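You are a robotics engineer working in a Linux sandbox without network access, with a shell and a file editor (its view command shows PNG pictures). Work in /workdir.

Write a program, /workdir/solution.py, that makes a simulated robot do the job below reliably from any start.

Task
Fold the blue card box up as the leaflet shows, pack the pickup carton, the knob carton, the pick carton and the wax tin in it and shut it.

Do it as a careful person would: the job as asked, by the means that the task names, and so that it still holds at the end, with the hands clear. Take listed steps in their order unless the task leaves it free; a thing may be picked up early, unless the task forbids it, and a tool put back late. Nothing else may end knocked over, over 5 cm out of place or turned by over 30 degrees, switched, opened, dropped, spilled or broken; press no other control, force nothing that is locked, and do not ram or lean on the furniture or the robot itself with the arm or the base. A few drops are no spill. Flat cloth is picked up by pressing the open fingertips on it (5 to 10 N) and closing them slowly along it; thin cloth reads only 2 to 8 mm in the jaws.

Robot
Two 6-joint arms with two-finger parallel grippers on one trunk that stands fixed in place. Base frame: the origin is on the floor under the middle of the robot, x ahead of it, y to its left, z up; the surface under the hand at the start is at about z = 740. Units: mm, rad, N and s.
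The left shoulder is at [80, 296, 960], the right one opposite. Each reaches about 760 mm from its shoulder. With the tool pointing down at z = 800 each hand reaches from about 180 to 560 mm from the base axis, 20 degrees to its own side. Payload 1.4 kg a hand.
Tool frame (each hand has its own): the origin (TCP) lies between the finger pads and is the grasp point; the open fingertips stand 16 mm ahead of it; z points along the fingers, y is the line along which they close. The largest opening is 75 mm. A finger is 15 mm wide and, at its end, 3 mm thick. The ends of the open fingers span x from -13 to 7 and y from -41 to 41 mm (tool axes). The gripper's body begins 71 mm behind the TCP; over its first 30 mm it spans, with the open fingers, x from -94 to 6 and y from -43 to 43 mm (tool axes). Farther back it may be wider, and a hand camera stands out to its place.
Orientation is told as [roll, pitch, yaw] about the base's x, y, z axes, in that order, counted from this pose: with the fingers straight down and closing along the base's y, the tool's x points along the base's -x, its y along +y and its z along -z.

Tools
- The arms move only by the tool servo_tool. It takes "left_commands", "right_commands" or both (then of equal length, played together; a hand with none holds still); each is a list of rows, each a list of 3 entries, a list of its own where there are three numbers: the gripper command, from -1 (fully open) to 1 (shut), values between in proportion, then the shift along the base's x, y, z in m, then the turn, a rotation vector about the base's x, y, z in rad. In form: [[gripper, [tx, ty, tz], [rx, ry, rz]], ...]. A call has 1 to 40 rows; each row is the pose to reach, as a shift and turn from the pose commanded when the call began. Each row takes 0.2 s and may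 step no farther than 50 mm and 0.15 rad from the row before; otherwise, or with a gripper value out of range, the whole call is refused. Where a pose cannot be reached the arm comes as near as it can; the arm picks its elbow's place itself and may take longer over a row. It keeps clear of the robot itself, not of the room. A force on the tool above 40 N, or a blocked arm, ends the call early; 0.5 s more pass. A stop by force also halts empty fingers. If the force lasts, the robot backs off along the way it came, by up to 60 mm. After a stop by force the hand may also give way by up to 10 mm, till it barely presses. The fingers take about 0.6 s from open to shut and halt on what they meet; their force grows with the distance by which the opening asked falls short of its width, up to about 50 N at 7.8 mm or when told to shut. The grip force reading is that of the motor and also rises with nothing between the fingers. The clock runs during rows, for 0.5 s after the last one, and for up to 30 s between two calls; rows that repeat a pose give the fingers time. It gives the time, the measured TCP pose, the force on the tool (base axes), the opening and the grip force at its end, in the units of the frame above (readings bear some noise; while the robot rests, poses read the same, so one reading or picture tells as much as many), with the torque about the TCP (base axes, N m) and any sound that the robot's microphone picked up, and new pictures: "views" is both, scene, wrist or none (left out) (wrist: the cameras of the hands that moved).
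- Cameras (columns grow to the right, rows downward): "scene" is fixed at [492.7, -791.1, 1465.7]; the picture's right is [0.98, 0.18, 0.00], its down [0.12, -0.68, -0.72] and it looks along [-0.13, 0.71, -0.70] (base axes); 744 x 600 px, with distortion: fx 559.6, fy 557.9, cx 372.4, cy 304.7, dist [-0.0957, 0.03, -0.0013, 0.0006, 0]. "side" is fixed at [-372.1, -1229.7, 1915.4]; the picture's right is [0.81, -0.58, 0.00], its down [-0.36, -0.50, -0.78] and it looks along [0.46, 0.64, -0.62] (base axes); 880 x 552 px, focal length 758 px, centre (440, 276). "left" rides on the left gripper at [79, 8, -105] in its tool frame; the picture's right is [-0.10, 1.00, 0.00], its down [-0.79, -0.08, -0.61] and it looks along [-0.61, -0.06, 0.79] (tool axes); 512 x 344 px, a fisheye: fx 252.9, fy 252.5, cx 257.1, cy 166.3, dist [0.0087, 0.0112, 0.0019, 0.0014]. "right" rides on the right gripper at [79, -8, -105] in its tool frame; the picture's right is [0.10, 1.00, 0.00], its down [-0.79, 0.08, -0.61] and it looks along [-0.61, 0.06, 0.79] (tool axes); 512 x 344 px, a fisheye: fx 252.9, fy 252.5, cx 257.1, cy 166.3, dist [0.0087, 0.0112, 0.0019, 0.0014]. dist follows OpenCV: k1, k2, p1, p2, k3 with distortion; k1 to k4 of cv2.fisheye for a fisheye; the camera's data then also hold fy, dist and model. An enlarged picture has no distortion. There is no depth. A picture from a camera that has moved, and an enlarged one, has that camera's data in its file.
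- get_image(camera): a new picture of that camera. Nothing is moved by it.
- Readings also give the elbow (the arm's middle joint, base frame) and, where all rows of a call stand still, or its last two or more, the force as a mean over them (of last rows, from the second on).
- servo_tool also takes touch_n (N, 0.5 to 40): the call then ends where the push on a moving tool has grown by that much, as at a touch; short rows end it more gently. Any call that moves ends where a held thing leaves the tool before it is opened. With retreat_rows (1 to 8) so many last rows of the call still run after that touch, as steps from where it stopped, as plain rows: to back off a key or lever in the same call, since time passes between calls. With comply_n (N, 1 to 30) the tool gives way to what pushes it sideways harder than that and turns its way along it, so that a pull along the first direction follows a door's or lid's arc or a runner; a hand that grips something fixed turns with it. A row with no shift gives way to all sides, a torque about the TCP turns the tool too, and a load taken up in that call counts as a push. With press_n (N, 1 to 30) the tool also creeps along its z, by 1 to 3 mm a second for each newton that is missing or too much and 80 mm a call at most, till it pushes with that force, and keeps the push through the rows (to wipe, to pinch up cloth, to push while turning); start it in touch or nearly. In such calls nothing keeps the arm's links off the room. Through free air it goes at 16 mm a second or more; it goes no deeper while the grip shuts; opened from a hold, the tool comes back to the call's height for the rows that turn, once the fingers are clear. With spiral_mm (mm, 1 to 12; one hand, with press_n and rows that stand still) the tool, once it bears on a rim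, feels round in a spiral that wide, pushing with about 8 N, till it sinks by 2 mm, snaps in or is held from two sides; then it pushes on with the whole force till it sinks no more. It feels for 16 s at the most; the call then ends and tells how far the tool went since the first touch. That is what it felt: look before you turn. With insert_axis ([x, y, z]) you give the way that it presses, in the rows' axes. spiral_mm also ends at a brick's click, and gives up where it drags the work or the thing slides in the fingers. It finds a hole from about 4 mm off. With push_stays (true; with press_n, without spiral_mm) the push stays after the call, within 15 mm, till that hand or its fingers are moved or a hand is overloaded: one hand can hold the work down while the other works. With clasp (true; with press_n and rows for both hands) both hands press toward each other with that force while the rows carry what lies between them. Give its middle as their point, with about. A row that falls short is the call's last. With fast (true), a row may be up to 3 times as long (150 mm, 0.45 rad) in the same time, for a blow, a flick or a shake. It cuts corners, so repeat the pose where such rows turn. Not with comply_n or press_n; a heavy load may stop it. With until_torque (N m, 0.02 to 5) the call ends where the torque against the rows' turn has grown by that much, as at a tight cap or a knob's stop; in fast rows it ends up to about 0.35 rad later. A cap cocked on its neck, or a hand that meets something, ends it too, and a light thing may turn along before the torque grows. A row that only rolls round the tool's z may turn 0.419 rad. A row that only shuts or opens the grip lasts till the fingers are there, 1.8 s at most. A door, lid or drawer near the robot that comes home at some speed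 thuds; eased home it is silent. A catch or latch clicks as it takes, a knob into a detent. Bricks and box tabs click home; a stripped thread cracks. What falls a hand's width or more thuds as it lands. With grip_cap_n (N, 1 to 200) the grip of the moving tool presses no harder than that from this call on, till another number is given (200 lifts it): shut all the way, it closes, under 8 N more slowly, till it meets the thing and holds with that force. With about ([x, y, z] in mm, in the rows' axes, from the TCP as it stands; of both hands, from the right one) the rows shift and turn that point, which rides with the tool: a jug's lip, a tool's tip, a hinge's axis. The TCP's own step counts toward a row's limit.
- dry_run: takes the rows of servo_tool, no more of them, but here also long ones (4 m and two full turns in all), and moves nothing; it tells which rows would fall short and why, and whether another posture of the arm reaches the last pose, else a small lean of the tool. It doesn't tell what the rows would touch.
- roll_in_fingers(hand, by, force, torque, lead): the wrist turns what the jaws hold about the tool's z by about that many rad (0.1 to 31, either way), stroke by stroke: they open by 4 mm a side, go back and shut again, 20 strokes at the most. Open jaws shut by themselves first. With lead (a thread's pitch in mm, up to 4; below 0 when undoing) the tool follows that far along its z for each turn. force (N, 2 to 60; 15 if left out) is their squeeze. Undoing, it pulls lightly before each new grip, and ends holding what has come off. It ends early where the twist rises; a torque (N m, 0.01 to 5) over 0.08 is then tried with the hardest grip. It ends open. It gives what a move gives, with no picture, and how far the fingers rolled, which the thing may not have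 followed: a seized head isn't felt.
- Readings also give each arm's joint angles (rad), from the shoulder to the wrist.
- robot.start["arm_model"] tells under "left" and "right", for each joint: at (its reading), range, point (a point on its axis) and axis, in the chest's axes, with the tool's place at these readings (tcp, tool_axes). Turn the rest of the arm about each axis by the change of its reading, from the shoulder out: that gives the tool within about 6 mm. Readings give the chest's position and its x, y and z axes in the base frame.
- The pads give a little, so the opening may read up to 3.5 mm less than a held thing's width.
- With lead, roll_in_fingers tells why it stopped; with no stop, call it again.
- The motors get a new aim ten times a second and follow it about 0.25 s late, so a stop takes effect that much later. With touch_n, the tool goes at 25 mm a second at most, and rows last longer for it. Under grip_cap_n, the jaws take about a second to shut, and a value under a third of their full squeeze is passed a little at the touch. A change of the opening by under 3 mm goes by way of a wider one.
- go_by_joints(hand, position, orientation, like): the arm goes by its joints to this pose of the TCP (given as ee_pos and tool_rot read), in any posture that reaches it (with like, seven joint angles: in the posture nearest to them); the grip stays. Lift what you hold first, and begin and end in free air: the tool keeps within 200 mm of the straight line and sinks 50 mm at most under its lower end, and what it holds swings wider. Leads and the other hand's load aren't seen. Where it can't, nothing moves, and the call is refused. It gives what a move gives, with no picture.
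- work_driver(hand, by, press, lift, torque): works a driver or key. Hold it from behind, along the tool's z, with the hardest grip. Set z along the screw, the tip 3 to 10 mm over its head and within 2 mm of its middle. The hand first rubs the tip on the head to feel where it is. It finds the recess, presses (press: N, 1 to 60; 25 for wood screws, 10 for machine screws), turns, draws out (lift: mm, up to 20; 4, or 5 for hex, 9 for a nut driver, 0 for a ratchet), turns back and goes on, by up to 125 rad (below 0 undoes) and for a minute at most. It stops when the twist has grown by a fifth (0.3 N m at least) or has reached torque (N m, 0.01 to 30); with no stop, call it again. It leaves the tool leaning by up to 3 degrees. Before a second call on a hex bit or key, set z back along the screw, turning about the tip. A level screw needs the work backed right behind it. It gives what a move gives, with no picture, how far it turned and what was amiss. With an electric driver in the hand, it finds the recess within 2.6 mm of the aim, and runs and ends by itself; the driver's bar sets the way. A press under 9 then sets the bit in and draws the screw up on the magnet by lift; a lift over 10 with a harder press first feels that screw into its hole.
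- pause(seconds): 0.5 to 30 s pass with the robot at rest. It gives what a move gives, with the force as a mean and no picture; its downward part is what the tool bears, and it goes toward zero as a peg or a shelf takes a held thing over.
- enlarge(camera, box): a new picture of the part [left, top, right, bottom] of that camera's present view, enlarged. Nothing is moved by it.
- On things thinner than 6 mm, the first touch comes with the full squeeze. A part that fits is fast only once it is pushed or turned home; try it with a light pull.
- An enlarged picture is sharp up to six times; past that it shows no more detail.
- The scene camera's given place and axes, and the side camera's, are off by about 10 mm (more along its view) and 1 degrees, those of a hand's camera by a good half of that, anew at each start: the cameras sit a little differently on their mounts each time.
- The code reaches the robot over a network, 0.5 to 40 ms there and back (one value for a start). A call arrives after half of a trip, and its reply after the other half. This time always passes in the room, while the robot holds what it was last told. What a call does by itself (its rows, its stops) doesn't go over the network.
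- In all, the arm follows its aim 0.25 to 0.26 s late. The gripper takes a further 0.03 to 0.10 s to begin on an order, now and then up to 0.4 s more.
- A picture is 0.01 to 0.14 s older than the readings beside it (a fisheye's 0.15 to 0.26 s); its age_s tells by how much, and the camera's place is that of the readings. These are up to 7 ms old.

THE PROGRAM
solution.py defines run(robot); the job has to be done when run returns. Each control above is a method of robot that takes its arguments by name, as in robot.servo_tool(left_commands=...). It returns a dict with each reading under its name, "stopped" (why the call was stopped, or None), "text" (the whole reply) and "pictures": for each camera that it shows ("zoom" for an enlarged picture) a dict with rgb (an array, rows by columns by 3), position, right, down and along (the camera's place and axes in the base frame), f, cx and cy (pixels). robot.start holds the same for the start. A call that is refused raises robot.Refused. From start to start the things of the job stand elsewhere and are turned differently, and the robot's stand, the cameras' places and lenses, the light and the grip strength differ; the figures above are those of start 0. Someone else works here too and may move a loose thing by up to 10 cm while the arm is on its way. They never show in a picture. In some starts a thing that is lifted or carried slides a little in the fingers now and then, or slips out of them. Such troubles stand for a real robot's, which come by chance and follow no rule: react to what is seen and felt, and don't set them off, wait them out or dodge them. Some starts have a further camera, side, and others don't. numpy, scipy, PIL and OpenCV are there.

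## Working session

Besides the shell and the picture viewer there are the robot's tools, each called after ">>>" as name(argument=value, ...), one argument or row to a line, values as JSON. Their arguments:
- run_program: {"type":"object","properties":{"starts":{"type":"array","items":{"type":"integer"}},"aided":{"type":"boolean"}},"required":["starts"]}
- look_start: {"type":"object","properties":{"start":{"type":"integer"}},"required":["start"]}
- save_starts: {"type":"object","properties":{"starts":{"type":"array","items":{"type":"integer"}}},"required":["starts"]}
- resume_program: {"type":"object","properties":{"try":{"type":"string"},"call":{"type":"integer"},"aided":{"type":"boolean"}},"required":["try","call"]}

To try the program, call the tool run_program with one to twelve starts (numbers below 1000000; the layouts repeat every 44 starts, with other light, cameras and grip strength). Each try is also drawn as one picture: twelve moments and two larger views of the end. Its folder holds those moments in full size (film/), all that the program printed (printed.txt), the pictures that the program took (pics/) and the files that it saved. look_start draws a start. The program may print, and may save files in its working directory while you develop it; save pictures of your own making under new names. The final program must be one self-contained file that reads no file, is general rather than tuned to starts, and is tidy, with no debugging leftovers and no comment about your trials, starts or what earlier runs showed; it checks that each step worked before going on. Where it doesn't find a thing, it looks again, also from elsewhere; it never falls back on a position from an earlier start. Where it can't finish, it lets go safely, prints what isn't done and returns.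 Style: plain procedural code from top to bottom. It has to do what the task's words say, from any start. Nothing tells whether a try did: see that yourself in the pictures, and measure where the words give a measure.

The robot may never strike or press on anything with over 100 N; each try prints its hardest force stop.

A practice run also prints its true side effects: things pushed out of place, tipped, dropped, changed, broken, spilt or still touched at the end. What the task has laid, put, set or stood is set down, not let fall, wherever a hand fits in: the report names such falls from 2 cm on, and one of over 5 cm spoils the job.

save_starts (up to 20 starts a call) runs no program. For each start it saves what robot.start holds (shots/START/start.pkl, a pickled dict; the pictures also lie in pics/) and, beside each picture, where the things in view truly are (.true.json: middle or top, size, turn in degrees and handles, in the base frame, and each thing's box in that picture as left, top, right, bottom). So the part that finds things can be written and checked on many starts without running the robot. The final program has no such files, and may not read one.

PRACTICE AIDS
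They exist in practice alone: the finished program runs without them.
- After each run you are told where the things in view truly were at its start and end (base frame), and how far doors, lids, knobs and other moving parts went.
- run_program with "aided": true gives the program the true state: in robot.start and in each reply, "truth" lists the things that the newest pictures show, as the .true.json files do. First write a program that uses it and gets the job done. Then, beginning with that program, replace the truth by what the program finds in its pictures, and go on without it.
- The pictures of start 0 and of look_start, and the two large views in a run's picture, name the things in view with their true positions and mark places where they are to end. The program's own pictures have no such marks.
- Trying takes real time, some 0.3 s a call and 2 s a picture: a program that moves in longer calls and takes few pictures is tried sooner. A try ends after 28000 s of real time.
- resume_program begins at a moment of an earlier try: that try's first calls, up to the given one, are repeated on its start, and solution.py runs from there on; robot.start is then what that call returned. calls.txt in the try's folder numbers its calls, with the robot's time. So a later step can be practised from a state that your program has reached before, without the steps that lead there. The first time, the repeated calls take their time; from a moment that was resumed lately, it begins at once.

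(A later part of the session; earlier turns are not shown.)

```bash
cd /workdir/dev; sed -n 1,340p src/9_steps*
```

```text
# ---------------------------------------------------------------- handling the spares

FRONT_STATION = dict(x=375, y=-120, turn=2)  # where both arms reach the front best
LID_STATION = dict(x=368, y=-60, turn=8)  # and the lid
FAIR = 3.0  # a plan with this score will do


def persist(action, *arguments, tries=5):
    """Carries an action out, backing off and beginning it anew after a setback."""
    for attempt in range(tries):
        try:
            if attempt:
                back_off()
            return action(*arguments)
        except Setback as setback:
            reason = setback
    raise Failure(reason)


def open_for(name):
    return min(75, ITEMS[name].width + 26)


def plan_shift(name, targets, pitches):
    """How the left hand takes a spare and sets it down at one of the targets (x, y, turn)."""
    clutter, best = distance_to(things(name)), (NO_PLAN, None)
    yaws = range(0, 360, 30 if ITEMS[name].length == ITEMS[name].width else 180)

    def rate(place, grasp, gap):
        return plan(box, lambda _: [astride_item(place, height, grasp, gap) for height in (4, 85)], [(0, grasp)],
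                    clutter=clutter)
    for pitch in pitches:
        take = max((rate(items[name], dict(hand='left', yaw=yaw, pitch=pitch), open_for(name)) for yaw in yaws),
                   key=lambda option: option.score - 0.01 * abs(wrapped(items[name][2] + option.grasp['yaw'])))
        if take.score > max(best[0].score, 0):
            for target in targets:
                put = rate(target, {**take.grasp, 'yaw': 0}, ITEMS[name].width + 8)
                if min(take.score, put.score) > best[0].score + 1:
                    best = (take._replace(score=min(take.score, put.score), balls=np.vstack([take.balls, put.balls])), target)
        if best[0].score > 9:
            break
    return best


def refind_item(name):
    """Looks at a spare from right above it. Gives its place, turned as it was believed to be."""
    believed, item = items[name], ITEMS[name]
    rating, place = find_item(look('left')[0], name)
    if rating < 0.6:
        sight(name)
        raise Setback(f'the {name} was not in sight')
    place[2] = believed[2] + wrapped(place[2] - believed[2], 180) * (item.length != item.width)
    items[name] = place
    if norm(place[:2] - believed[:2]) > 30 or abs(place[2] - believed[2]) > 20:
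        raise Setback(f'the {name} has been moved')
    return place


def pick_up(name, grasp):
    gap, width = open_for(name), ITEMS[name].width
    travel('left', astride_item(items[name], 70, grasp, gap))
    place = refind_item(name)
    move('left', astride_item(place, 36, grasp, gap))
    settle('left')
    move('left', astride_item(place, 4, grasp, gap), step=10)
    grip('left', 0, 5)
    if abs(opening('left') - width + 1) > 5:
        grip('left', 75)
        move('left', astride_item(place, 70, grasp, 75))
        raise Setback(f'the fingers did not close on the {name}')
    move('left', astride_item(place, 85, grasp, 0), step=15)


def put_down(name, grasp, target, base):
    """Sets the carried spare down at target(), on something this high. Tells whether it got there."""
    def at(height, gap=0):
        return astride_item(target(), base + height, {**grasp, 'yaw': 0}, gap)
    for way in (lambda: travel('left', at(82)), lambda: look('left'), lambda: move('left', at(40), step=20)):
        if carrying('left'):
            way()
    if not carrying('left'):
        return False
    settle('left')
    move('left', at(1.5), step=8)
    gap = ITEMS[name].width + 8
    grip('left', gap)
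    move('left', at(30, gap), step=15)
    move('left', at(82, gap), at(82, 75))
    return True


def shift_item(name, plan, target, base=0.0):
    """Takes a spare to target() and checks where it has come to lie."""
    stand_aside(plan)
    pick_up(name, plan.grasp)
    if persist(put_down, name, plan.grasp, target, base, tries=3):
        items[name] = target()
        rating, place = find_item(look('left')[0], name, base)
        if rating > 0.5:
            items[name] = place
            return
    sight(name)


def drag(hand, way):
    move(hand, way[1])
    settle(hand, 2)
    move(hand, *way[2:5], step=4)
    move(hand, way[5], step=8)
    move(hand, *way[6:8], step=6)
    move(hand, way[8])


def free_spots(name, states):
    """Spots within the left hand's easy reach, clear of all things and of the box in these states."""
    space = distance_to(things(name) | footprint([box, *states])) - np.hypot(*ITEMS[name][:2]) / 2
    reach = norm(MAP - [60, 300], axis=-1)
    rating = np.minimum(space, 32) - 0.03 * norm(MAP - items[name][:2], axis=-1) - 0.15 * np.maximum(170 - MAP[..., 1], 0)
    rating[(space < 3) | (reach > 485) | (MAP[..., 0] < max(room['near'] + 45, 240))] = -np.inf
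    spots = []
    while len(spots) < 12 and np.isfinite(rating.max()):
        spots.append(MAP[np.unravel_index(rating.argmax(), rating.shape)])
        rating[norm(MAP - spots[-1], axis=-1) < 30] = -np.inf
    return spots


def drag_nearer(name, spots):
    """Slides a spare that the fingers cannot close on toward one of the spots."""
    start, item, space = np.r_[items[name][:2], 0], ITEMS[name], distance_to(things(name))
    ends = [start + np.r_[spot - start[:2], 0] * min(1, 140 / norm(spot - start[:2])) for spot in spots]
    end = max(ends, key=lambda end: min(on_map(space, np.linspace(start, end, 8)[2:]).min(), 55) - 0.2 * norm(end - [60, 300, 0]))
    grasps = options(hand=('left',), yaw=(-15, -35, 5), pitch=(-12, -24, -34, -42, -48, -53))
    best = plan(box, lambda grasp: drag_way(start, end, item.height, grasp, 14), grasps)
    if best.score < -4:
        raise Failure(f'the {name} is out of reach')
    stand_aside(best)
    travel('left', drag_way(start, end, item.height, best.grasp, 75)[0])
    start = np.r_[refind_item(name)[:2], 0]
    drag('left', drag_way(start, end, item.height, best.grasp, 14))
    items[name] = end
    sight(name)


def put_aside(name, states=()):
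    """Moves a spare to a free spot within easy reach."""
    spots = free_spots(name, states)
    if not spots:
        raise Failure(f'there is no room for the {name}')
    for spot in spots[:5]:
        best, target = plan_shift(name, [np.r_[spot, turn] for turn in (0, -30, 30, -60, 60, -90, 90)], (0, -12, -24, -34, -42))
        if best.score > FAIR:
            return shift_item(name, best, lambda: target)
    drag_nearer(name, spots)


def in_box(name):
    local = (np.c_[item_outline(name, items[name]), np.full(len(item_outline(name, items[name])), TABLE)]
             - frame(box)[1]) @ frame(box)[0]
    return (np.abs(local[:, :2]) < [104, 84]).all()


def pack(name):
    """Brings a spare within reach, if need be, and sets it down in its place in the box."""
    u, v, turn = ITEMS[name].slot

    def slot(flip):
        return np.r_[over_floor(box, u, v, 0)[:2], box['turn'] + turn + flip]
    for _ in range(5):
        inspect()
        if in_box(name) and norm(items[name][:2] - slot(0)[:2]) < 16:
            del items[name]
            return
        best, target = plan_shift(name, [slot(0), slot(180)], (0, -12))
        if best.score > FAIR:
            flip = target[2] - slot(0)[2]
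            shift_item(name, best, lambda: slot(flip), 2 * HALF_CARD)
        elif in_box(name):
            break
        else:
            put_aside(name)
    if not in_box(name):
        raise Failure(f'the {name} does not get into the box')
    del items[name]


# ---------------------------------------------------------------- placing the box

def displacement(a, b):
    return norm(outline(a, 'lid')[:2] - outline(b, 'lid')[:2], axis=1).mean() / 2 + \
        norm(outline(a, 'floor') - outline(b, 'floor'), axis=1).mean() / 2


def in_the_way(space):
    return [name for name, place in items.items() if on_map(space, item_outline(name, place)).min() < 20]


def choose_place(planner, station):
    """The cost and the state of the handiest place for the box at which the planner succeeds."""
    best = (planner(box).score, 0, dict(box))
    if best[0] > FAIR:
        return best[1:]
    home = {**box, **station}
    turns = np.arange(-30, 41, 10) + station['turn'] if standing_walls(box) else [box['turn']]
    places = [{**box, 'x': x, 'y': y, 'turn': turn} for x in station['x'] + np.arange(-30, 121, 15)
              for y in station['y'] + np.arange(-100, 76, 25) for turn in turns if x > room['near'] + 60]
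    clutter, rated = room['clutter'] & (distance_to(footprint([box])) > 14), []
    for place in places:
        cost = displacement(place, box) / 200 + displacement(place, home) / 100
        if displacement(place, box) > 10:
            space = distance_to(footprint(states_between(box, place, 3)))
            touched = np.count_nonzero(space[clutter] < 10)
            rated.append((cost + 0.6 * len(in_the_way(space)) + 2 * (touched > 0) + touched / 4, place))
    for cost, place in sorted(rated, key=lambda option: option[0])[:120]:
        score = planner(place).score
        if score > best[0] and score > -4:
            best = max(best, (min(score, plan_move(box, place).score + 4), cost, place), key=lambda option: option[0])
        if best[0] > 9 or best[0] > FAIR + 2 and cost > best[1] + 0.7:
            break
    return (best[1] if best[0] > 0 else 99), best[2]


def move_box(place):
    best = plan_move(box, place)
    hand, grasp = best.hand, best.grasp
    stand_aside(best)
    if 'wall' in grasp:
        def at(state, height, gap):
            return pinch_wall(state, grasp['wall'], grasp, height, gap)
        approach(hand, lambda: at(box, 85, 36))
        move(hand, at(box, 25, 36), step=15)
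        settle(hand, 1.5)
        grip(hand, 0, 6)
        states = states_between(box, {**box, **{key: place[key] for key in LID_STATION}}, 5)
        expect(15, {key: place[key] for key in LID_STATION})
        move(hand, *(at(state, 24, 0)._replace(load=np.r_[-UP, 0, 0, 0]) for state in states), step=14)
        settle(hand, 1.5)
        grip(hand, 36)
        move(hand, at(box, 95, 36))
    else:
        approach(hand, lambda: drag_way(drag_point(box), drag_point(place), 3, grasp, 60)[0])
        way = drag_way(drag_point(box), drag_point(place), 3, grasp, 60)
        expect(25, {key: place[key] for key in LID_STATION})
        drag(hand, way)
    look(hand)
    inspect()


def make_room(planner, station):
    """Gives the planner's plan, first moving the box and the spares near it if need be."""
    for _ in range(4):
        inspect()
        place = choose_place(planner, station)[1]
        states = states_between(box, place, 4)
        stays = displacement(place, box) < 1
        for _ in range(8):
            blocking = in_the_way(distance_to(footprint(states)))
            if blocking:
                persist(put_aside, blocking[0], states)
        if not stays:
            move_box(place)
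        best = planner(box)
        if best.score > (-4 if stays else 0):
            return best
    raise Failure('the arms cannot get at the box')


# ---------------------------------------------------------------- folding

# The last closing steps of a lift: by how much the hand leans in, and which finger bears it.
PINCH = [(0, 0), (0, 0), (0, 0), (0, -0.3), (0.4, -0.6), (0.9, -0.8), (1.4, -1), (2, -1)]


def lift(name, hand, grasp):
    """Raises a flat panel a little: one finger on its hinge, the other against its edge, they roll inward."""
    width = PANELS[name].width
    steps = PINCH[max(0, int((width - 5 + 3.4 * len(PINCH) - 75) / 3.4 + 1)):]
    gap, out, lean, level = width - 5 + 3.4 * len(steps), width + 10, -2.6, 0.0

    def outer_at(up, down=0.0, bearing=0):
        return across_hinge(box, name, grasp, out, up + level, lean, gap, 1, (0, -down), bearing)

    def inner_at(out, up, lean, gap, force=(0, 0)):
        return across_hinge(box, name, grasp, out, up + level, lean, gap, -1, force)

    def true_lean():
        along = true_pose(hand).R[:, 2] @ hinge(box, name)[1]
        return deg(np.arctan2(along[1], -along[2]))
    approach(hand, lambda: outer_at(45))
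    move(hand, outer_at(6))
    settle(hand)
    move(hand, outer_at(-5), outer_at(-1.5, 11), step=4)
    level += true_pose(hand).p[2] - goal(hand).p[2] - 1
    move(hand, outer_at(-1.5, 16), step=4)
    level += true_pose(hand).p[2] - goal(hand).p[2]
    both_down = true_lean() + deg(3 / gap)
    expect_slide(3)
    expect(8, {name: box[name] + 5})
    for count, (rise, bearing) in enumerate(steps + steps[-1:]):
        if count == len(steps) and now[hand + '_finger_force'] > 6.5:
            break
        gap, out = gap - (3.4 if count < len(steps) else 3.1), max(out - 2.2, width)
        if rise:
            lean += np.clip(both_down - deg(3 / gap) + rise - true_lean(), -0.5, 1.2)
        move(hand, outer_at(-1.5, 16, bearing))
    pivot, top = width - opening(hand) - 3, LIFT_ROLL + 3 * (name in ('inner', 'flap'))
    way = []
    for angle in np.linspace(lean, top, 12):
        down = bearable(angle, 20)
        way.append(inner_at(pivot + 3 * cos(angle), 1.5 + 3 * sin(angle), angle, gap,
                            (-np.clip(10.3 - down * sin(angle), 0, 3), -down)))
    move(hand, *way, step=4)
    wait(2)
    expect(8, {name: 17 if now[hand + '_finger_force'] > 4 else 5})
    gap = min(75, width + 16)
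    move(hand, inner_at(pivot, 1.5, top, gap, (0, -6)), inner_at(pivot - 2, 9, top, gap), step=8)
    move(hand, inner_at(pivot - 5, 55, top, gap))
    look(hand)


def plan_crease(state, name, over):
    """The plan for a lift, rated also by how well the panel can then be folded there."""
    best = plan_lift(state, name)
    if over and best.score > 0:
        return best._replace(score=min(best.score, plan_fold({**state, name: 17}, name, over).score + 2))
    return best


def crease(name, over, station, least=9):
    """Lifts a flat panel until a finger can get under its edge."""
    def once(tilt, least):
        inspect(name)
        if box[name] >= least:
            return
        best = make_room(lambda state: plan_crease(state, name, over), station)
        stand_aside(best)
        lift(name, best.hand, {**best.grasp, 'pitch': best.grasp['pitch'] * tilt})
        inspect(name)
    for tilt in (1, -1, 0, 2, 1, -1, 0):
        persist(once, tilt, least, tries=4)
    if box[name] < 7:
```

```bash
cd /workdir/dev; sed -n 341,660p src/9_steps*
```

```text
        raise Failure(f'the {name} does not come off the table')


def bend(name, over, station):
    """One hand holds the box down while the other bends a panel to `over` degrees."""
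    best = make_room(lambda state: plan_fold(state, name, over), station)
    hand, holder, ear = best.hand, OTHER[best.hand], 'ear' in name
    (u, v), R = best.hold
    hold_down(holder, u, v, R, 14 if ear else 18)
    approach(hand, lambda: fold_way(box, name, best.grasp, over)[0][0])
    before, swing, closely, after = fold_way(box, name, best.grasp, over)
    nudge = over < box[name] + 25
    if not ear and not nudge:
        brace(holder, goal(holder).load[:3] + 2.5 * hinge(box, name)[1][:, 1])
    move(hand, *before)
    settle(hand, 1.5)
    expect(15, {name: over - 10 * np.sign(over - box[name]) if nudge else 0.62 * (over - 9)})
    if ear:
        expect(5, {PANELS[name].parent: box[PANELS[name].parent]})
    elif name.startswith('side') and over > 135:  # the card under them bends the ears outward
        expect(15, {other: -15 for other in carried_by([name])[1:]})
    move(hand, *swing, step=12 if ear else 7)
    follow(hand, closely)
    if ear:
        settle(hand, 0, 3)
    wait(1 if nudge else 4)
    move(hand, *after, step=15)
    let_go(holder)
    look(hand)
    inspect(name)


def fold(name, low, high, over, station, most=168):
    """Folds a panel until it stays between low and high degrees, overbending it as it needs."""
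    middle, before = (low + high) / 2, -99
    for _ in range(6):
        persist(inspect, name)
        missed, before = box[name] < before + 3, box[name]
        if low <= before <= high:
            return
        if 'ear' not in name:
            crease(name, over, station, 18 if missed else 9)
        persist(bend, name, over if before < low else middle - 11, station)
        if before - 3 < box[name] < low and box[name] > 40:
            over = min(most, over + max(6, (middle - box[name]) / 0.62))
    if not low - 6 <= box[name] <= high + 6:
        raise Failure(f'the {name} stays at {box[name]:.0f} degrees')


def fold_sides():
    def cost(name):
        return choose_place(lambda state: plan_crease(state, name, 153), FRONT_STATION)[0]
    for name in sorted(('side-', 'side+'), key=cost):
        fold(name, 84, 96, 153, FRONT_STATION, 158)


def plan_front(state):
    """Rates a place for all the work at the front."""
    best = plan_roll({**state, 'inner': 15, 'front ear+': 85, 'front ear-': 85})
    for name in ('front ear+', 'front ear-'):
        if best.score > 0 and state[name] < 60:
            best = best._replace(score=min(best.score, plan_fold(state, name, 145).score))
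    return best


def fold_front_ears():
    persist(make_room, plan_front, FRONT_STATION)
    crease('inner', None, FRONT_STATION)
    for mark in '+-':
        fold('front ear' + mark, 79, 100, 145, FRONT_STATION)
        fold('side' + mark, 85, 96, 96, FRONT_STATION, 102)


def roll_front():
    """Raises the front wall, turns the inner wall down over the ears and presses its tabs home."""
    best = make_room(plan_front, FRONT_STATION)
    (u, v), R = best.hold
    grasp = best.grasp
    hold_down('right', u, v, R, 14)
    approach('left', lambda: shifted(roll_way(box, grasp)[0], 10 * frame(box)[0][:, 1] + 40 * UP))
    way, ahead = roll_way(box, grasp), frame(box)[0][:, 1]
    move('left', shifted(way[0], 10 * ahead))
    settle('left', 2, 1)
    link['clicked'] = False
    expect(20, {'front': 70, 'top': 50, 'inner': 45})
    move('left', *way[:7], step=10)
    brace('right', 3 * ahead - 18 * UP)
    for pose in way[7:]:
        move('left', pose, step=10)
    let_go('right')
    move('right', shifted(goal('right'), 60 * UP - 90 * ahead))
    move('left', astride_front(box, grasp, 7, 38), step=6)
    settle('left', 1.5)
    for gap in (28, 18, 11):
        move('left', astride_front(box, grasp, 7, gap, 2), step=3)
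    grip('left', 0, 5)
    move('left', astride_front(box, grasp, 4, 0, 22), step=3)
    for gap in (7, 10.5):
        grip('left', gap)
        wait(1)
    move('left', astride_front(box, grasp, 3, 10.5), step=3)
    grip('left', 24)
    grip('left', 40, 2)
    move('left', shifted(goal('left'), 70 * UP))
    grip('left', 0, 4)
    press_front(grasp)


def press_front(grasp):
    """Presses on the doubled front wall, so that its tabs go into their slots."""
    def at(height, down=0.0):
        return fingertip(over_floor(box, 0, 76.5, height), leaning(box, 0, grasp['pitch']), 0, -down * UP)
    move('left', at(62))
    settle('left')
    move('left', at(52), step=4)
    for down in (15, 28):
        move('left', at(54, down), step=4)
    move('left', at(56), step=8)
    move('left', at(110))


def lock_front():
    for _ in range(4):
        persist(roll_front)
        expect(10, {'front': 90, 'top': 90, 'inner': 90})
        if not link['clicked']:
            persist(inspect, 'front', 'top', 'inner')
        if min(box['front'], box['top'], box['inner']) > 80 and box['top'] + box['inner'] > 172:
            expect(1, {name: 90 for name in ('front', 'top', 'inner', 'front ear+', 'front ear-', 'side+', 'side-')})
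            return
    raise Failure('the tabs do not hold')


def fold_back_ears():
    for mark in '+-':
        fold('back ear' + mark, 83, 104, 148, LID_STATION)


def fold_lid_edges():
    for mark in '+-':
        fold('wing' + mark, 89, 99, 156, LID_STATION)
    fold('flap', 52, 66, 103, LID_STATION)


# ---------------------------------------------------------------- packing and shutting

def plan_lid(state):
    """Rates a place for the work with the lid, for which the arms have little room."""
    off = [abs(state['x'] - LID_STATION['x']), abs(state['y'] - LID_STATION['y']) - 28,
           2.5 * abs(state['turn'] - LID_STATION['turn'])]
    return NO_PLAN._replace(score=16 - max(off))


def swing_back():
    """Swings the back wall up by the flap, far enough for it to stay off the table."""
    make_room(plan_lid, LID_STATION)
    hold_down('left', 0, 10, leaning(box, 0, 0, 28), 15)

    def raised_to(angle):
        return {**box, 'back': angle, 'lid': angle / 12, 'flap': box['flap'] + 8 - angle / 4}
    approach('right', lambda: pinch_flap(raised_to(box['back'] + 3), 30, 75))
    angles = np.linspace(box['back'] + 3, 58, 11)
    move('right', pinch_flap(raised_to(angles[0]), 30), step=15)
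    settle('right', 1.5)
    grip('right', 0, 5)
    up = [pinch_flap(raised_to(angle), 0, force=1.2) for angle in angles[1:]]
    down = [{**box, 'back': angle, 'lid': 1} for angle in (48, 40, 32, 24)]
    expect(8, {'back': 18})
    expect(4, {'lid': 1, 'flap': box['flap']})
    move('right', *up, step=12)
    move('right', *(pinch_flap(state, 0) for state in down), step=12)
    grip('right', 30)
    move('right', pinch_flap(down[-1], 30, 75))
    let_go('left')
    look('right')
    inspect('back')


def raise_back():
    for _ in range(3):
        persist(swing_back)
        if box['back'] > 11:
            return
    raise Failure('the back wall does not stay up')


def pack_all():
    for name in ITEMS:
        persist(pack, name, tries=7)


def lower_lid():
    """The right hand brings the lid over from behind, while the left holds the box by its contents."""
    def state(back, lid):
        return {**box, 'back': max(back, box['back']), 'lid': max(lid, box['lid'])}

    def push(*corners):
        pairs = [pair for a, b in zip(corners, corners[1:]) for pair in np.linspace(a, b, 6)[1:]]
        move('right', *(behind_lid(state(*pair), 1.3 if pair[0] <= 75 else 1.6) for pair in pairs), step=12)
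    hold_down('left', -4, 10, leaning(box, 0, 0, 40), 11, 29)
    approach('right', lambda: shifted(behind_lid(box, 0, 35), 90 * UP - 20 * frame(box)[0][:, 1]))
    ahead = frame(box)[0][:, 1]
    move('right', behind_lid(box, 0, 35), behind_lid(box, 0, 10))
    settle('right', 2, 1)
    push((box['back'], box['lid']), (75, 12), (90, 40))
    way = goal('left')
    move('left', shifted(way, 2 * UP), step=8)
    move('left', shifted(way, 75 * ahead + 52 * UP), shifted(way, 200 * ahead + 70 * UP))
    arms['left']['hold'] = None
    push((90, 40), (90, 52), (90, 66))
    settle('right', 1.5)
    expect(2, {'back': 90})
    expect(4, {'lid': 66})
    expect_slide(4)


def tuck_flap():
    """The left hand takes the lid over, bends the flap in behind the front wall and presses it home."""
    ahead = frame(box)[0][:, 1]
    move('left', shifted(astride_ridge(box, lean=42, gap=75), 90 * ahead + 40 * UP))
    look('left')
    ahead, rest = frame(box)[0][:, 1], box['flap']
    state = {**box, 'back': 90, 'flap': rest + 2}
    first = astride_ridge(state, lean=42, gap=75, above=5)
    move('left', shifted(first, 15 * ahead + 30 * UP), first)
    settle('left', 1.5)
    move('left', astride_ridge(state, 1.2, lean=42, gap=75), step=5)
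    way = behind_lid(state, 0, 3)
    move('right', way, shifted(way, 5 * UP - 60 * ahead), step=12)
    move('right', fingertip(over_floor(box, 0, -120, 130), leaning(box, 0, 0, -25)), behind_box(box, 70), behind_box(box, 8))
    settle('right', 1.5, 1)
    move('right', behind_box(box, -3), behind_box(box, -1, 12), step=4)
    move('right', behind_box(box, -1, 12, 2))
    arms['right']['hold'] = (10, -88)
    astride = astride_ridge(state, 1.2, clear=7)
    leans = np.linspace(42, deg(np.arcsin(-astride.R[:, 2] @ ahead)), 6)[1:]
    move('left', *(astride_ridge(state, 1.2, lean=lean, gap=75) for lean in leans), astride, step=12)
    settle('left', 1.5, 1)
    for flap, lid in ((85, 67), (103, 68), (103, 74), (102, 78)):
        states = states_between(state, {**state, 'flap': flap, 'lid': lid}, 3)
        move('left', *(astride_ridge(each, np.interp(each['lid'], (67, 74, 84), (1.2, 2.2, 4)),
                                     0.077 * (each['flap'] - rest)) for each in states), step=6)
        state = states[-1]
    gap = goal('left').gap
    move('left', *(astride_ridge(state, 2, lean=lean, gap=wide) for lean, wide in ((35, gap), (20, gap + 4), (8, 58))), step=6)
    move('left', *(astride_ridge({**state, 'lid': lid}, force, lean=8, gap=58) for lid, force in ((86, 3), (90, 4), (91, 8))),
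         step=5)
    state['lid'] = 90
    move('left', *(astride_ridge(state, lean=8, gap=58, above=above) for above in (0, 12)), step=4)
    move('left', astride_ridge(state, lean=8, gap=58, above=70))
    let_go('right')
    expect(8, {'back': 90, 'lid': 90})
    expect(2, {'flap': 88})


def shut_once():
    inspect('back', 'lid')
    make_room(plan_lid, LID_STATION)
    lower_lid()
    tuck_flap()
    wait(3)
    inspect('back', 'lid')


def shut():
    for _ in range(4):
        persist(shut_once)
        if box['back'] > 82 and box['back'] + box['lid'] > 174:
            return
        expect(15, {'flap': 65})
        persist(inspect, 'flap')
    raise Failure('the lid does not stay shut')


def withdraw():
    """Sets down what is still carried and takes both hands out of the way."""
    if carrying('left'):
        pose = true_pose('left')
        move('left', shifted(pose._replace(gap=0), (TABLE + 22 - pose.p[2]) * UP), step=8)
        grip('left', 75)
        back_off()
    for hand in SIDE:
        park(hand)


STEPS = [('finding the things', lambda: persist(survey)), ('the side walls', fold_sides), ('the front ears', fold_front_ears),
         ('the front wall', lock_front), ('the back ears', fold_back_ears), ('the wings and the flap', fold_lid_edges),
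         ('the back wall', raise_back), ('packing', pack_all), ('shutting', shut)]


def begin(robot):
    link.update(robot=robot, clicked=False, lots=np.random.default_rng(0))
    now.update(robot.start)
    for hand in SIDE:
        arms[hand] = dict(goal=measured(hand), aim=measured(hand), lead=np.zeros(6), offset=np.zeros(6), hold=None)
    start_belief(robot.start)


def run(robot):
    begin(robot)
    for index, (_, step) in enumerate(STEPS):
        try:
            room['margin'] = 0.0
            step()
        except Failure as reason:
            print(f'Stopped: {reason}. Not done:', ', '.join(name for name, _ in STEPS[index:]))
            break
    try:
        persist(withdraw, tries=3)
    except Failure as reason:
        print(f'The hands could not be parked: {reason}')
```

```bash
cd /workdir/runs; cut -c1-200 091_start0/log.txt | head -230
```

```text
   0     0 == 0 finding the things cpu 0
  14    20 look#1r ok 182/185 361(+7) -100(-1) 25(-0)
  14    20 look#2l ok 167/168 357(+3) -97(+2) 26(+1)
  14    20 look#3r ok 126/126 355(+1) -98(+1) 26(+1)
  14    20 look#4r ok 127/131 352(-2) -99(-0) 26(+1)
  14    20 look#5l ok 137/142 353(-1) -99(-0) 25(+0)
  14    20 look#6l ok 79/79 353(-1) -99(-0) 25(+0)
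  16    28 look#7l ok 103/103 353(-1) -99(-0) 25(+0)
  18    32 look#8l ok 143/145 353(-1) -100(-1) 25(+0)
  20    39 look#9l ok 119/123 353(-1) -100(-1) 25(+0)
  23    47 look#10r ok 106/108 354(-0) -100(-1) 25(+0)
  25    54 look#11r ok 136/139 354(-0) -100(-1) 25(+0)
  27    57 look#12r ok 85/86 353(-1) -100(-1) 25(+0)
  27    57 room 188.0 616.0 pickup[387. 183. 110.] knob c[240. 148. 147.] pick c[292. 258. 123.] wax ti[524. 223.  50.]
  27    57 == 1 the side walls cpu 8
  27    57  choose_place -> 0 (353 -100 25) 0s
  27    57  choose_place -> 0 (353 -100 25) 0s
  27    57 fold side- 84 96 153 (375 -120 2) 158
  27    57  crease side- 153 (375 -120 2) 9
  27    57     choose_place -> 0 (353 -100 25) 0s
  27    57    make_room -> P(14 {hand: right, flip: -1, along: -35, pitch: -3} None) 1s
  27    57   lift side- right {hand: right, flip: -1, along: -35, pitch: -3}
  29    69     look#13r ok 63/64 353(-1) -100(-1) 25(+0)
  47    92    look#14r ok 49/50 351(-2) -102(-3) 26(+1) S-=3/0
  47    92     choose_place -> 0 (351 -102 26) 0s
  47    92    make_room -> P(10 {hand: right, flip: -1, along: -35, pitch: -3} None) 1s
  47    92   lift side- right {hand: right, flip: -1, along: -35, pitch: 3}
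  49    97     look#15r ok 61/61 351(-2) -101(-2) 26(+1)
  60   107    TEXT ched as far as the arm can: row 1 (row 1: the arm would meet the robot's body; short by 4.0 mm and 0
  62   110    !! Setback the arm fell short
  62   110   back_off
  67   118    look#16r ok 130/134 348(-3) -102(-2) 25(+0) S-=2/1
  67   118     choose_place -> 0 (348 -102 25) 0s
  67   118    make_room -> P(3 {hand: right, flip: -1, along: -35, pitch: -3} None) 1s
  67   118   lift side- right {hand: right, flip: -1, along: -35, pitch: 3}
  69   124     look#17r ok 61/61 349(-2) -102(-2) 25(+0)
  79   133    TEXT ched as far as the arm can: row 1 (row 1: the arm would meet the robot's body; short by 7.0 mm and 0
  81   136    !! Setback the arm fell short
  81   136   back_off
  86   144    look#18l ok 111/113 347(-3) -103(-3) 25(-1) S-=0/1
  86   144     choose_place -> 2 (360 -220 25) 1s
  86   144    move_box (360 -220 25)
  88   149      look#19r ok 134/142 347(-3) -104(-4) 26(-0)
  94   160     look#20r ok 137/148 364(-4) -199(-4) 24(-0)
  94   160    make_room -> P(14 {hand: right, flip: -1, along: -35, pitch: -3} None) 2s
  94   160   lift side- right {hand: right, flip: -1, along: -35, pitch: 3}
  96   165     look#21r ok 62/62 365(-3) -199(-4) 24(-0)
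 113   187    look#22r ok 66/68 362(-3) -198(-2) 24(+0) S-=19/17
 113   187  bend side- 153 (375 -120 2)
 113   187     choose_place -> 0 (362 -198 24) 0s
 113   187    make_room -> P(18 {hand: right, flip: -1, along: -45, pitch: -12} (0, 50)) 0s
 113   187   hold_down left 0 50 . 18
 116   195     look#23l ok 74/91 362(-3) -198(-2) 24(+0)
 122   205    look#24r ok 74/74 363(-2) -199(-3) 24(-0)
 139   228   look#25r ok 74/78 362(-3) -198(-3) 24(-0) S-=80/79 FE-=-15?/-1 BE-=-1/-1
 139   228  crease side- 158 (375 -120 2) 9
 139   228  bend side- 158 (375 -120 2)
 139   228     choose_place -> 0 (362 -198 24) 0s
 139   228    make_room -> P(16 {hand: right, flip: -1, along: 0, pitch: 0} (30, 50)) 0s
 139   228   hold_down left 30 50 . 18
 141   232     look#26l ok 63/73 362(-3) -198(-3) 24(+0) FE-=-15?/-1
 145   237    look#27r ok 63/65 363(-2) -198(-3) 24(+0) FE-=-15?/-1
 160   260   look#28r ok 69/76 365(-0) -198(-3) 24(+0) S-=85/85 FE-=-15?/-8 BE-=-10/-8
 160   260 fold side+ 84 96 153 (375 -120 2) 158
 160   260  crease side+ 153 (375 -120 2) 9
 160   260     choose_place -> 0 (365 -198 24) 0s
 160   260    make_room -> P(19 {hand: right, flip: 1, along: 0, pitch: 3} None) 1s
 161   266   lift side+ right {hand: right, flip: 1, along: 0, pitch: 3}
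 163   269     look#29r ok 80/81 364(-1) -198(-3) 24(+0) FE-=-15?
 180   291    look#30r ok 39/39 364(-1) -198(-3) 24(+0) S+=4?/0 FE-=-15?
 182   297    look#31r ok 88/89 364(-1) -198(-3) 24(+0) S+=0/0 FE-=-15?
 182   297     choose_place -> 0 (364 -198 24) 0s
 182   297    make_room -> P(19 {hand: right, flip: 1, along: 0, pitch: 3} None) 1s
 182   297   lift side+ right {hand: right, flip: 1, along: 0, pitch: -3}
 184   304     look#32r ok 84/84 364(-1) -198(-3) 24(+0) FE-=-15?
 202   327    look#33r ok 49/50 364(-2) -198(-3) 24(-0) S+=2/0 FE-=-15?
 202   327     choose_place -> 0 (364 -198 24) 0s
 202   327    make_room -> P(19 {hand: right, flip: 1, along: 0, pitch: 3} None) 1s
 202   327   lift side+ right {hand: right, flip: 1, along: 0, pitch: 0}
 204   332     look#34r ok 83/83 364(-2) -198(-3) 24(+0) FE-=-15?
 220   354    look#35r ok 46/46 365(-0) -197(-2) 24(+0) S+=18/17 FE-=-15?
 220   354  bend side+ 153 (375 -120 2)
 220   354     choose_place -> 0 (365 -197 24) 0s
 220   354    make_room -> P(17 {hand: right, flip: 1, along: 0, pitch: 0} (0, 50)) 1s
 220   354   hold_down left 0 50 . 18
 223   364     look#36l ok 58/59 364(-1) -197(-2) 24(+0) FE-=-10/-8
 228   373    look#37r ok 80/80 364(-2) -198(-2) 24(+0)
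 245   396   look#38r ok 87/89 363(-3) -199(-4) 24(+0) S+=78/79 FE+=-15?/-1 BE+=0/-1
 245   396  crease side+ 158 (375 -120 2) 9
 245   396  bend side+ 158 (375 -120 2)
 245   396     choose_place -> 0 (363 -199 24) 0s
 245   396    make_room -> P(17 {hand: right, flip: 1, along: 0, pitch: 0} (0, 50)) 1s
 245   396   hold_down left 0 50 . 18
 247   400     look#39l ok 55/58 363(-3) -198(-3) 24(+0) FE+=-15?/-1
 253   406    look#40r ok 92/97 363(-3) -199(-3) 24(+0) FE+=-15?/-1
 268   428   look#41r ok 86/88 363(-3) -199(-3) 24(+0) S+=79/80 FE+=-15?/-1 BE+=0/-1
 268   428  crease side+ 158 (375 -120 2) 18
 268   428  bend side+ 158 (375 -120 2)
 268   428     choose_place -> 0 (363 -199 24) 0s
 268   428    make_room -> P(17 {hand: right, flip: 1, along: 0, pitch: 0} (0, 50)) 1s
 268   428   hold_down left 0 50 . 18
 270   432     look#42l ok 53/57 364(-2) -199(-3) 24(+0) FE+=-15?/-1
 276   439    look#43r ok 93/96 364(-3) -200(-3) 24(+0) FE+=-15?/-1
 292   462   look#44r ok 86/88 364(-3) -200(-3) 24(+0) S+=79/80 FE+=-15?/-1 BE+=0/-1
 292   462  crease side+ 158 (375 -120 2) 18
 292   462  bend side+ 158 (375 -120 2)
 292   462     choose_place -> 0 (364 -200 24) 0s
 292   462    make_room -> P(17 {hand: right, flip: 1, along: 0, pitch: 0} (0, 50)) 1s
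 292   462   hold_down left 0 50 . 18
 294   466     look#45l ok 50/56 365(-2) -200(-3) 24(+0) FE+=-15?/-1
 300   472    look#46r ok 93/96 365(-2) -201(-3) 24(+0) FE+=-15?/-1
 317   496   look#47r ok 85/86 365(-2) -201(-3) 24(+0) S+=79/80 FE+=-15?/-1 BE+=0/-1
 317   496  crease side+ 158 (375 -120 2) 18
 317   496  bend side+ 158 (375 -120 2)
 317   496     choose_place -> 0 (365 -201 24) 0s
 317   496    make_room -> P(17 {hand: right, flip: 1, along: 0, pitch: 0} (0, 50)) 1s
 317   496   hold_down left 0 50 . 18
 319   500     look#48l ok 54/57 365(-2) -200(-2) 24(-0) FE+=-15?/-1
 325   507    look#49r ok 90/95 365(-3) -202(-3) 24(+0) FE+=-15?/-1
 341   530   look#50r ok 86/89 366(-2) -202(-3) 24(-0) S+=79/80 FE+=-15?/-1 BE+=-0/-1
 341   530  crease side+ 158 (375 -120 2) 18
 341   530  bend side+ 158 (375 -120 2)
 341   530     choose_place -> 0 (366 -202 24) 0s
 341   530    make_room -> P(17 {hand: right, flip: 1, along: 0, pitch: 0} (0, 50)) 1s
 341   530   hold_down left 0 50 . 18
 343   534     look#51l ok 52/57 366(-2) -201(-2) 24(-0) FE+=-15?/-1
 349   540    look#52r ok 87/92 366(-3) -202(-3) 24(-0) FE+=-15?/-1
 366   564   look#53r ok 86/88 366(-3) -202(-3) 24(-0) S+=79/81 FE+=-15?/-1 BE+=0/-1
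 366   564 == 2 the front ears cpu 41
 366   564   choose_place -> 1 (390 -120 2) 4s
 366   564  move_box (390 -120 2)
 369   582    look#54r ok 73/79 367(-2) -200(-1) 24(-0) FE+=-1
 377   593   look#55r ok 81/85 389(-1) -119(+0) 2(+0)
 377   593  make_room -> P(7 {hand: left, pitch: -6} (0, -50)) 6s
 377   593 crease inner None (375 -120 2)
 377   593    choose_place -> 0 (389 -119 2) 0s
 377   593   make_room -> P(21 {hand: right, flip: 1, along: -35, pitch: 3} None) 0s
 377   593  lift inner right {hand: right, flip: 1, along: -35, pitch: 3}
 379   599    look#56r ok 61/86 387(-3) -119(-0) 2(+0)
 398   625   look#57r ok 37/40 388(-2) -119(+1) 2(-0) IW=4?/0
 400   630   look#58r ok 157/168 389(-1) -121(-1) 2(+0) IW=1
 400   630    choose_place -> 0 (389 -121 2) 0s
 400   630   make_room -> P(21 {hand: right, flip: 1, along: -35, pitch: 3} None) 0s
 400   630  lift inner right {hand: right, flip: 1, along: -35, pitch: -3}
 402   634    look#59r ok 75/97 388(-2) -121(-1) 2(+0)
 420   658   look#60r ok 38/52 388(-2) -120(+1) 2(-0) IW=3/0
 420   658    choose_place -> 0 (388 -120 2) 0s
 420   658   make_room -> P(21 {hand: right, flip: 1, along: -35, pitch: 3} None) 0s
 420   658  lift inner right {hand: right, flip: 1, along: -35, pitch: 0}
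 422   662    look#61r ok 74/95 388(-2) -121(+0) 2(-0) IW=4/0
 438   687   look#62r ok 41/53 388(-2) -122(+0) 2(-0) IW=4?/0
 440   696   look#63r ok 83/86 387(-3) -122(+0) 2(-0) IW=1/0
 440   696    choose_place -> 0 (387 -122 2) 0s
 440   696   make_room -> P(21 {hand: right, flip: 1, along: 0, pitch: -3} None) 0s
 440   696  lift inner right {hand: right, flip: 1, along: 0, pitch: -6}
 442   700    look#64r ok 58/63 387(-3) -122(+0) 2(-0)
 460   723   look#65r ok 22/25 388(-3) -122(+0) 2(-0) IW=16/14
 460   723 fold front ear+ 79 100 145 (375 -120 2)
 460   723  bend front ear+ 145 (375 -120 2)
 460   723     choose_place -> 0 (388 -122 2) 0s
 460   723    make_room -> P(19 {hand: left, yaw: 0, lean: 35, pitch: -15} (0, -50)) 0s
 460   723   hold_down right 0 -50 . 14
 462   729     look#66r ok 82/86 388(-3) -125(-3) 2(+0)
 467   737    look#67l ok 42/43 389(-2) -125(-3) 2(+0) IW=18/14
 478   758   look#68l ok 56/58 390(-1) -125(-3) 2(+0) IW=14/14 S+=75/72 FE+=83/83
 478   758 fold side+ 85 96 96 (375 -120 2) 102
 478   758  crease side+ 96 (375 -120 2) 9
 478   758  bend side+ 96 (375 -120 2)
 478   758     choose_place -> 0 (390 -125 2) 0s
 478   758    make_room -> P(21 {hand: right, flip: 1, along: 0, pitch: 0} (-30, 50)) 0s
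 478   758   hold_down left -30 50 . 18
 481   770     look#69l ok 81/82 389(-2) -125(-3) 2(-0)
 485   778    look#70r ok 41/44 390(-1) -124(-2) 2(-0)
 494   789   look#71r ok 50/54 390(-1) -125(-3) 2(-0) S+=81/81
 494   789  crease side+ 102 (375 -120 2) 9
 494   789  bend side+ 102 (375 -120 2)
 494   789     choose_place -> 0 (390 -125 2) 0s
 494   789    make_room -> P(21 {hand: right, flip: 1, along: 0, pitch: 0} (-30, 50)) 0s
 494   789   hold_down left -30 50 . 18
 496   792     look#72l ok 83/85 390(-1) -124(-2) 2(-0)
 502   798    look#73r ok 53/55 390(-1) -124(-2) 2(-0)
 511   809   look#74r ok 46/48 390(-1) -125(-3) 2(-0) S+=80/81
 511   809  crease side+ 102 (375 -120 2) 18
 511   809  bend side+ 102 (375 -120 2)
 511   809     choose_place -> 0 (390 -125 2) 0s
 511   809    make_room -> P(21 {hand: right, flip: 1, along: 0, pitch: 0} (-30, 50)) 0s
 511   809   hold_down left -30 50 . 18
 513   812     look#75l ok 87/88 389(-2) -123(-1) 2(-0)
 519   818    look#76r ok 49/51 390(-1) -124(-2) 2(-0)
 528   830   look#77r ok 48/50 390(-0) -124(-2) 2(-0) S+=80/81
 528   830  crease side+ 102 (375 -120 2) 18
 528   830  bend side+ 102 (375 -120 2)
 528   830     choose_place -> 0 (390 -124 2) 0s
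 528   830    make_room -> P(21 {hand: right, flip: 1, along: 0, pitch: 0} (-30, 50)) 0s
 528   830   hold_down left -30 50 . 18
 530   832     look#78l ok 93/97 389(-1) -124(-2) 2(-0)
 534   837    look#79r ok 50/53 390(-0) -124(-2) 2(-0)
 543   848   look#80r ok 48/50 390(-0) -125(-3) 2(-0) S+=81/81
 543   848  crease side+ 102 (375 -120 2) 18
 543   848  bend side+ 102 (375 -120 2)
 543   848     choose_place -> 0 (390 -125 2) 0s
 543   848    make_room -> P(21 {hand: right, flip: 1, along: 0, pitch: 0} (-30, 50)) 0s
 543   848   hold_down left -30 50 . 18
 545   850     look#81l ok 84/85 389(-1) -124(-2) 2(-0)
 549   855    look#82r ok 50/52 390(-0) -124(-2) 2(-0)
 558   866   look#83r ok 45/47 389(-1) -124(-2) 2(-0) S+=80/81
 558   866  crease side+ 102 (375 -120 2) 18
 558   866  bend side+ 102 (375 -120 2)
 558   866     choose_place -> 0 (389 -124 2) 0s
 558   866    make_room -> P(21 {hand: right, flip: 1, along: 0, pitch: 0} (-30, 50)) 0s
 558   866   hold_down left -30 50 . 18
 560   869     look#84l ok 84/84 389(-1) -124(-2) 2(-0)
 566   875    look#85r ok 53/53 389(-1) -124(-2) 2(-0)
 575   886   look#86r ok 51/52 389(-1) -124(-2) 2(-0) S+=80/81
 575   886 fold front ear- 79 100 145 (375 -120 2)
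 575   886  bend front ear- 145 (375 -120 2)
 575   886     choose_place -> 0 (389 -124 2) 1s
 575   886    make_room -> P(11 {hand: left, yaw: 0, lean: 20, pitch: 0} (0, -50)) 2s
 575   886   hold_down right 0 -50 . 14
 578   897     look#87r ok 77/80 390(-0) -124(-2) 2(-0)
 584   906    look#88l ok 77/81 390(-0) -127(-5) 2(-0)
 593   926   look#89l ok 112/122 391(+1) -125(-3) 2(+0) S-=79/79 FE-=87/87
 593   926 fold side- 85 96 96 (375 -120 2) 102
 593   926  crease side- 96 (375 -120 2) 9
 593   926  bend side- 96 (375 -120 2)
 593   926     choose_place -> 0 (391 -125 2) 1s
 593   926    make_room -> P(13 {hand: right, flip: 1, along: 0, pitch: -12} (0, 50)) 1s
 593   926   hold_down left 0 50 . 18
 595   930     look#90l ok 71/73 391(+1) -125(-3) 2(+0)
 601   941    look#91r ok 42/44 389(-1) -124(-2) 2(-0)
```

View /workdir/runs/091_start0/film.png

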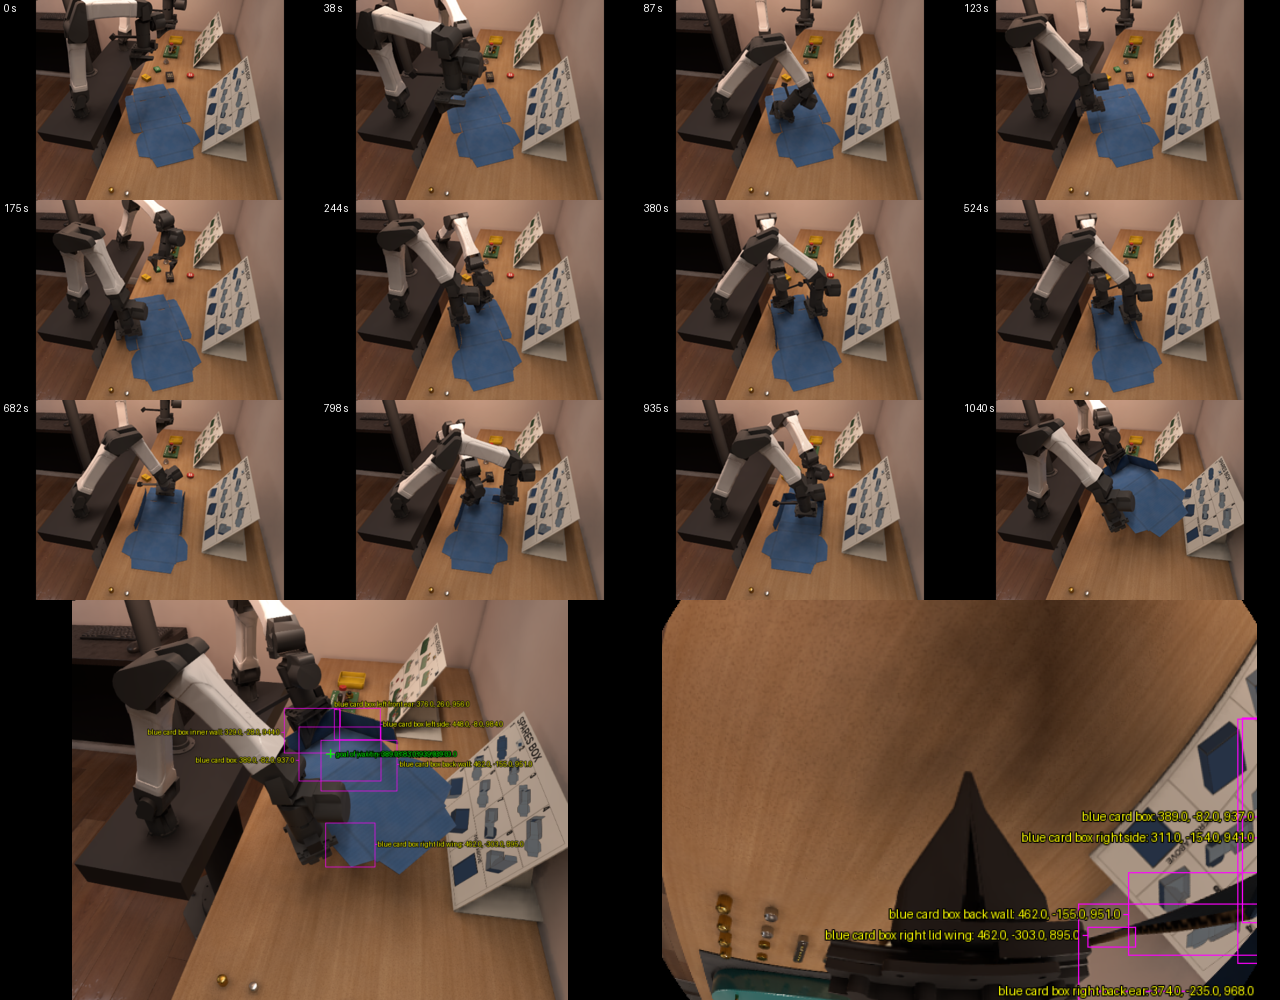

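```bash
cd /workdir/runs; cut -c1-200 091_start0/log.txt | sed -n '231,400p'; cat > /workdir/dev/lg.sh <<'E'
#!/bin/bash
# brief log
grep -v -e 'choose_place -> 0' -e ' crease ' -e 'hold_down' /workdir/runs/$1/log.txt | grep -v -E 'look#[0-9]+. ok [0-9/]+ [-0-9(+)]+ [-0-9(+)]+ [-0-9(+)]+$' | sed -E 's/\(375 -120 2\)//; s/\(368 -60 8\)//; s/hand: //; s/ +/ /g' | cut -c1-170
E
chmod +x /workdir/dev/lg.sh
```

```text
 610   952   look#92r ok 40/48 388(-2) -123(-1) 2(-0) S-=86/86
 610   952 == 3 the front wall cpu 65
 610   952 roll_front
 610   952    choose_place -> 0 (388 -123 2) 0s
 610   952   make_room -> P(14 {hand: left, pitch: -6} (0, -50)) 0s
 610   952  hold_down right 0 -50 . 14
 612   961    look#93r ok 73/73 388(-2) -125(-3) 2(-0)
 618   969   look#94l ok 90/96 390(+0) -126(-4) 2(-0)
 648  1013  press_front {hand: left, pitch: -6}
 656  1025  look#95l BAD 0/93 390(+58) -126(-71) 2(-41) FW=90?/90 WT=90?/60 IW=90?/120 LID=0/-9 S+=84/88 FE+=83/90
 658  1028  look#96l BAD 1/79 390(+2) -126(-44) 2(-39) FW=90?/90 WT=90?/60 IW=90?/120 BW=-0/-40 FE+=83/90 BE-=-9/-18
 660  1031  look#97l BAD 1/88 390(+18) -126(-58) 2(-46) FW=90?/90 WT=90?/59 IW=90?/120 S+=84/88 FE+=83/90 BE-=-9/-18 W-=0/-6
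 662  1034  look#98l BAD 0/66 390(-8) -126(-78) 2(-48) FW=90?/90 WT=90?/60 IW=90?/120 LID=0/20 S+=84/88 FE+=83/90 BE-=-9/-18 W-=0/-14
 664  1037  look#99l BAD 0/70 390(-47) -126(-73) 2(-63) FW=90?/90 WT=90?/60 IW=90?/120 BW=-0/-44 S+=84/88 FE+=83/90 BE-=-9/-18
 666  1040  look#100l BAD 0/87 390(+1) -126(-44) 2(-45) FW=90?/90 WT=90?/60 IW=90?/120 BW=-0/-37 S+=84/88 FE+=83/90 BE-=-9/-18
 666  1040  !! Failure the box cannot be made out
```

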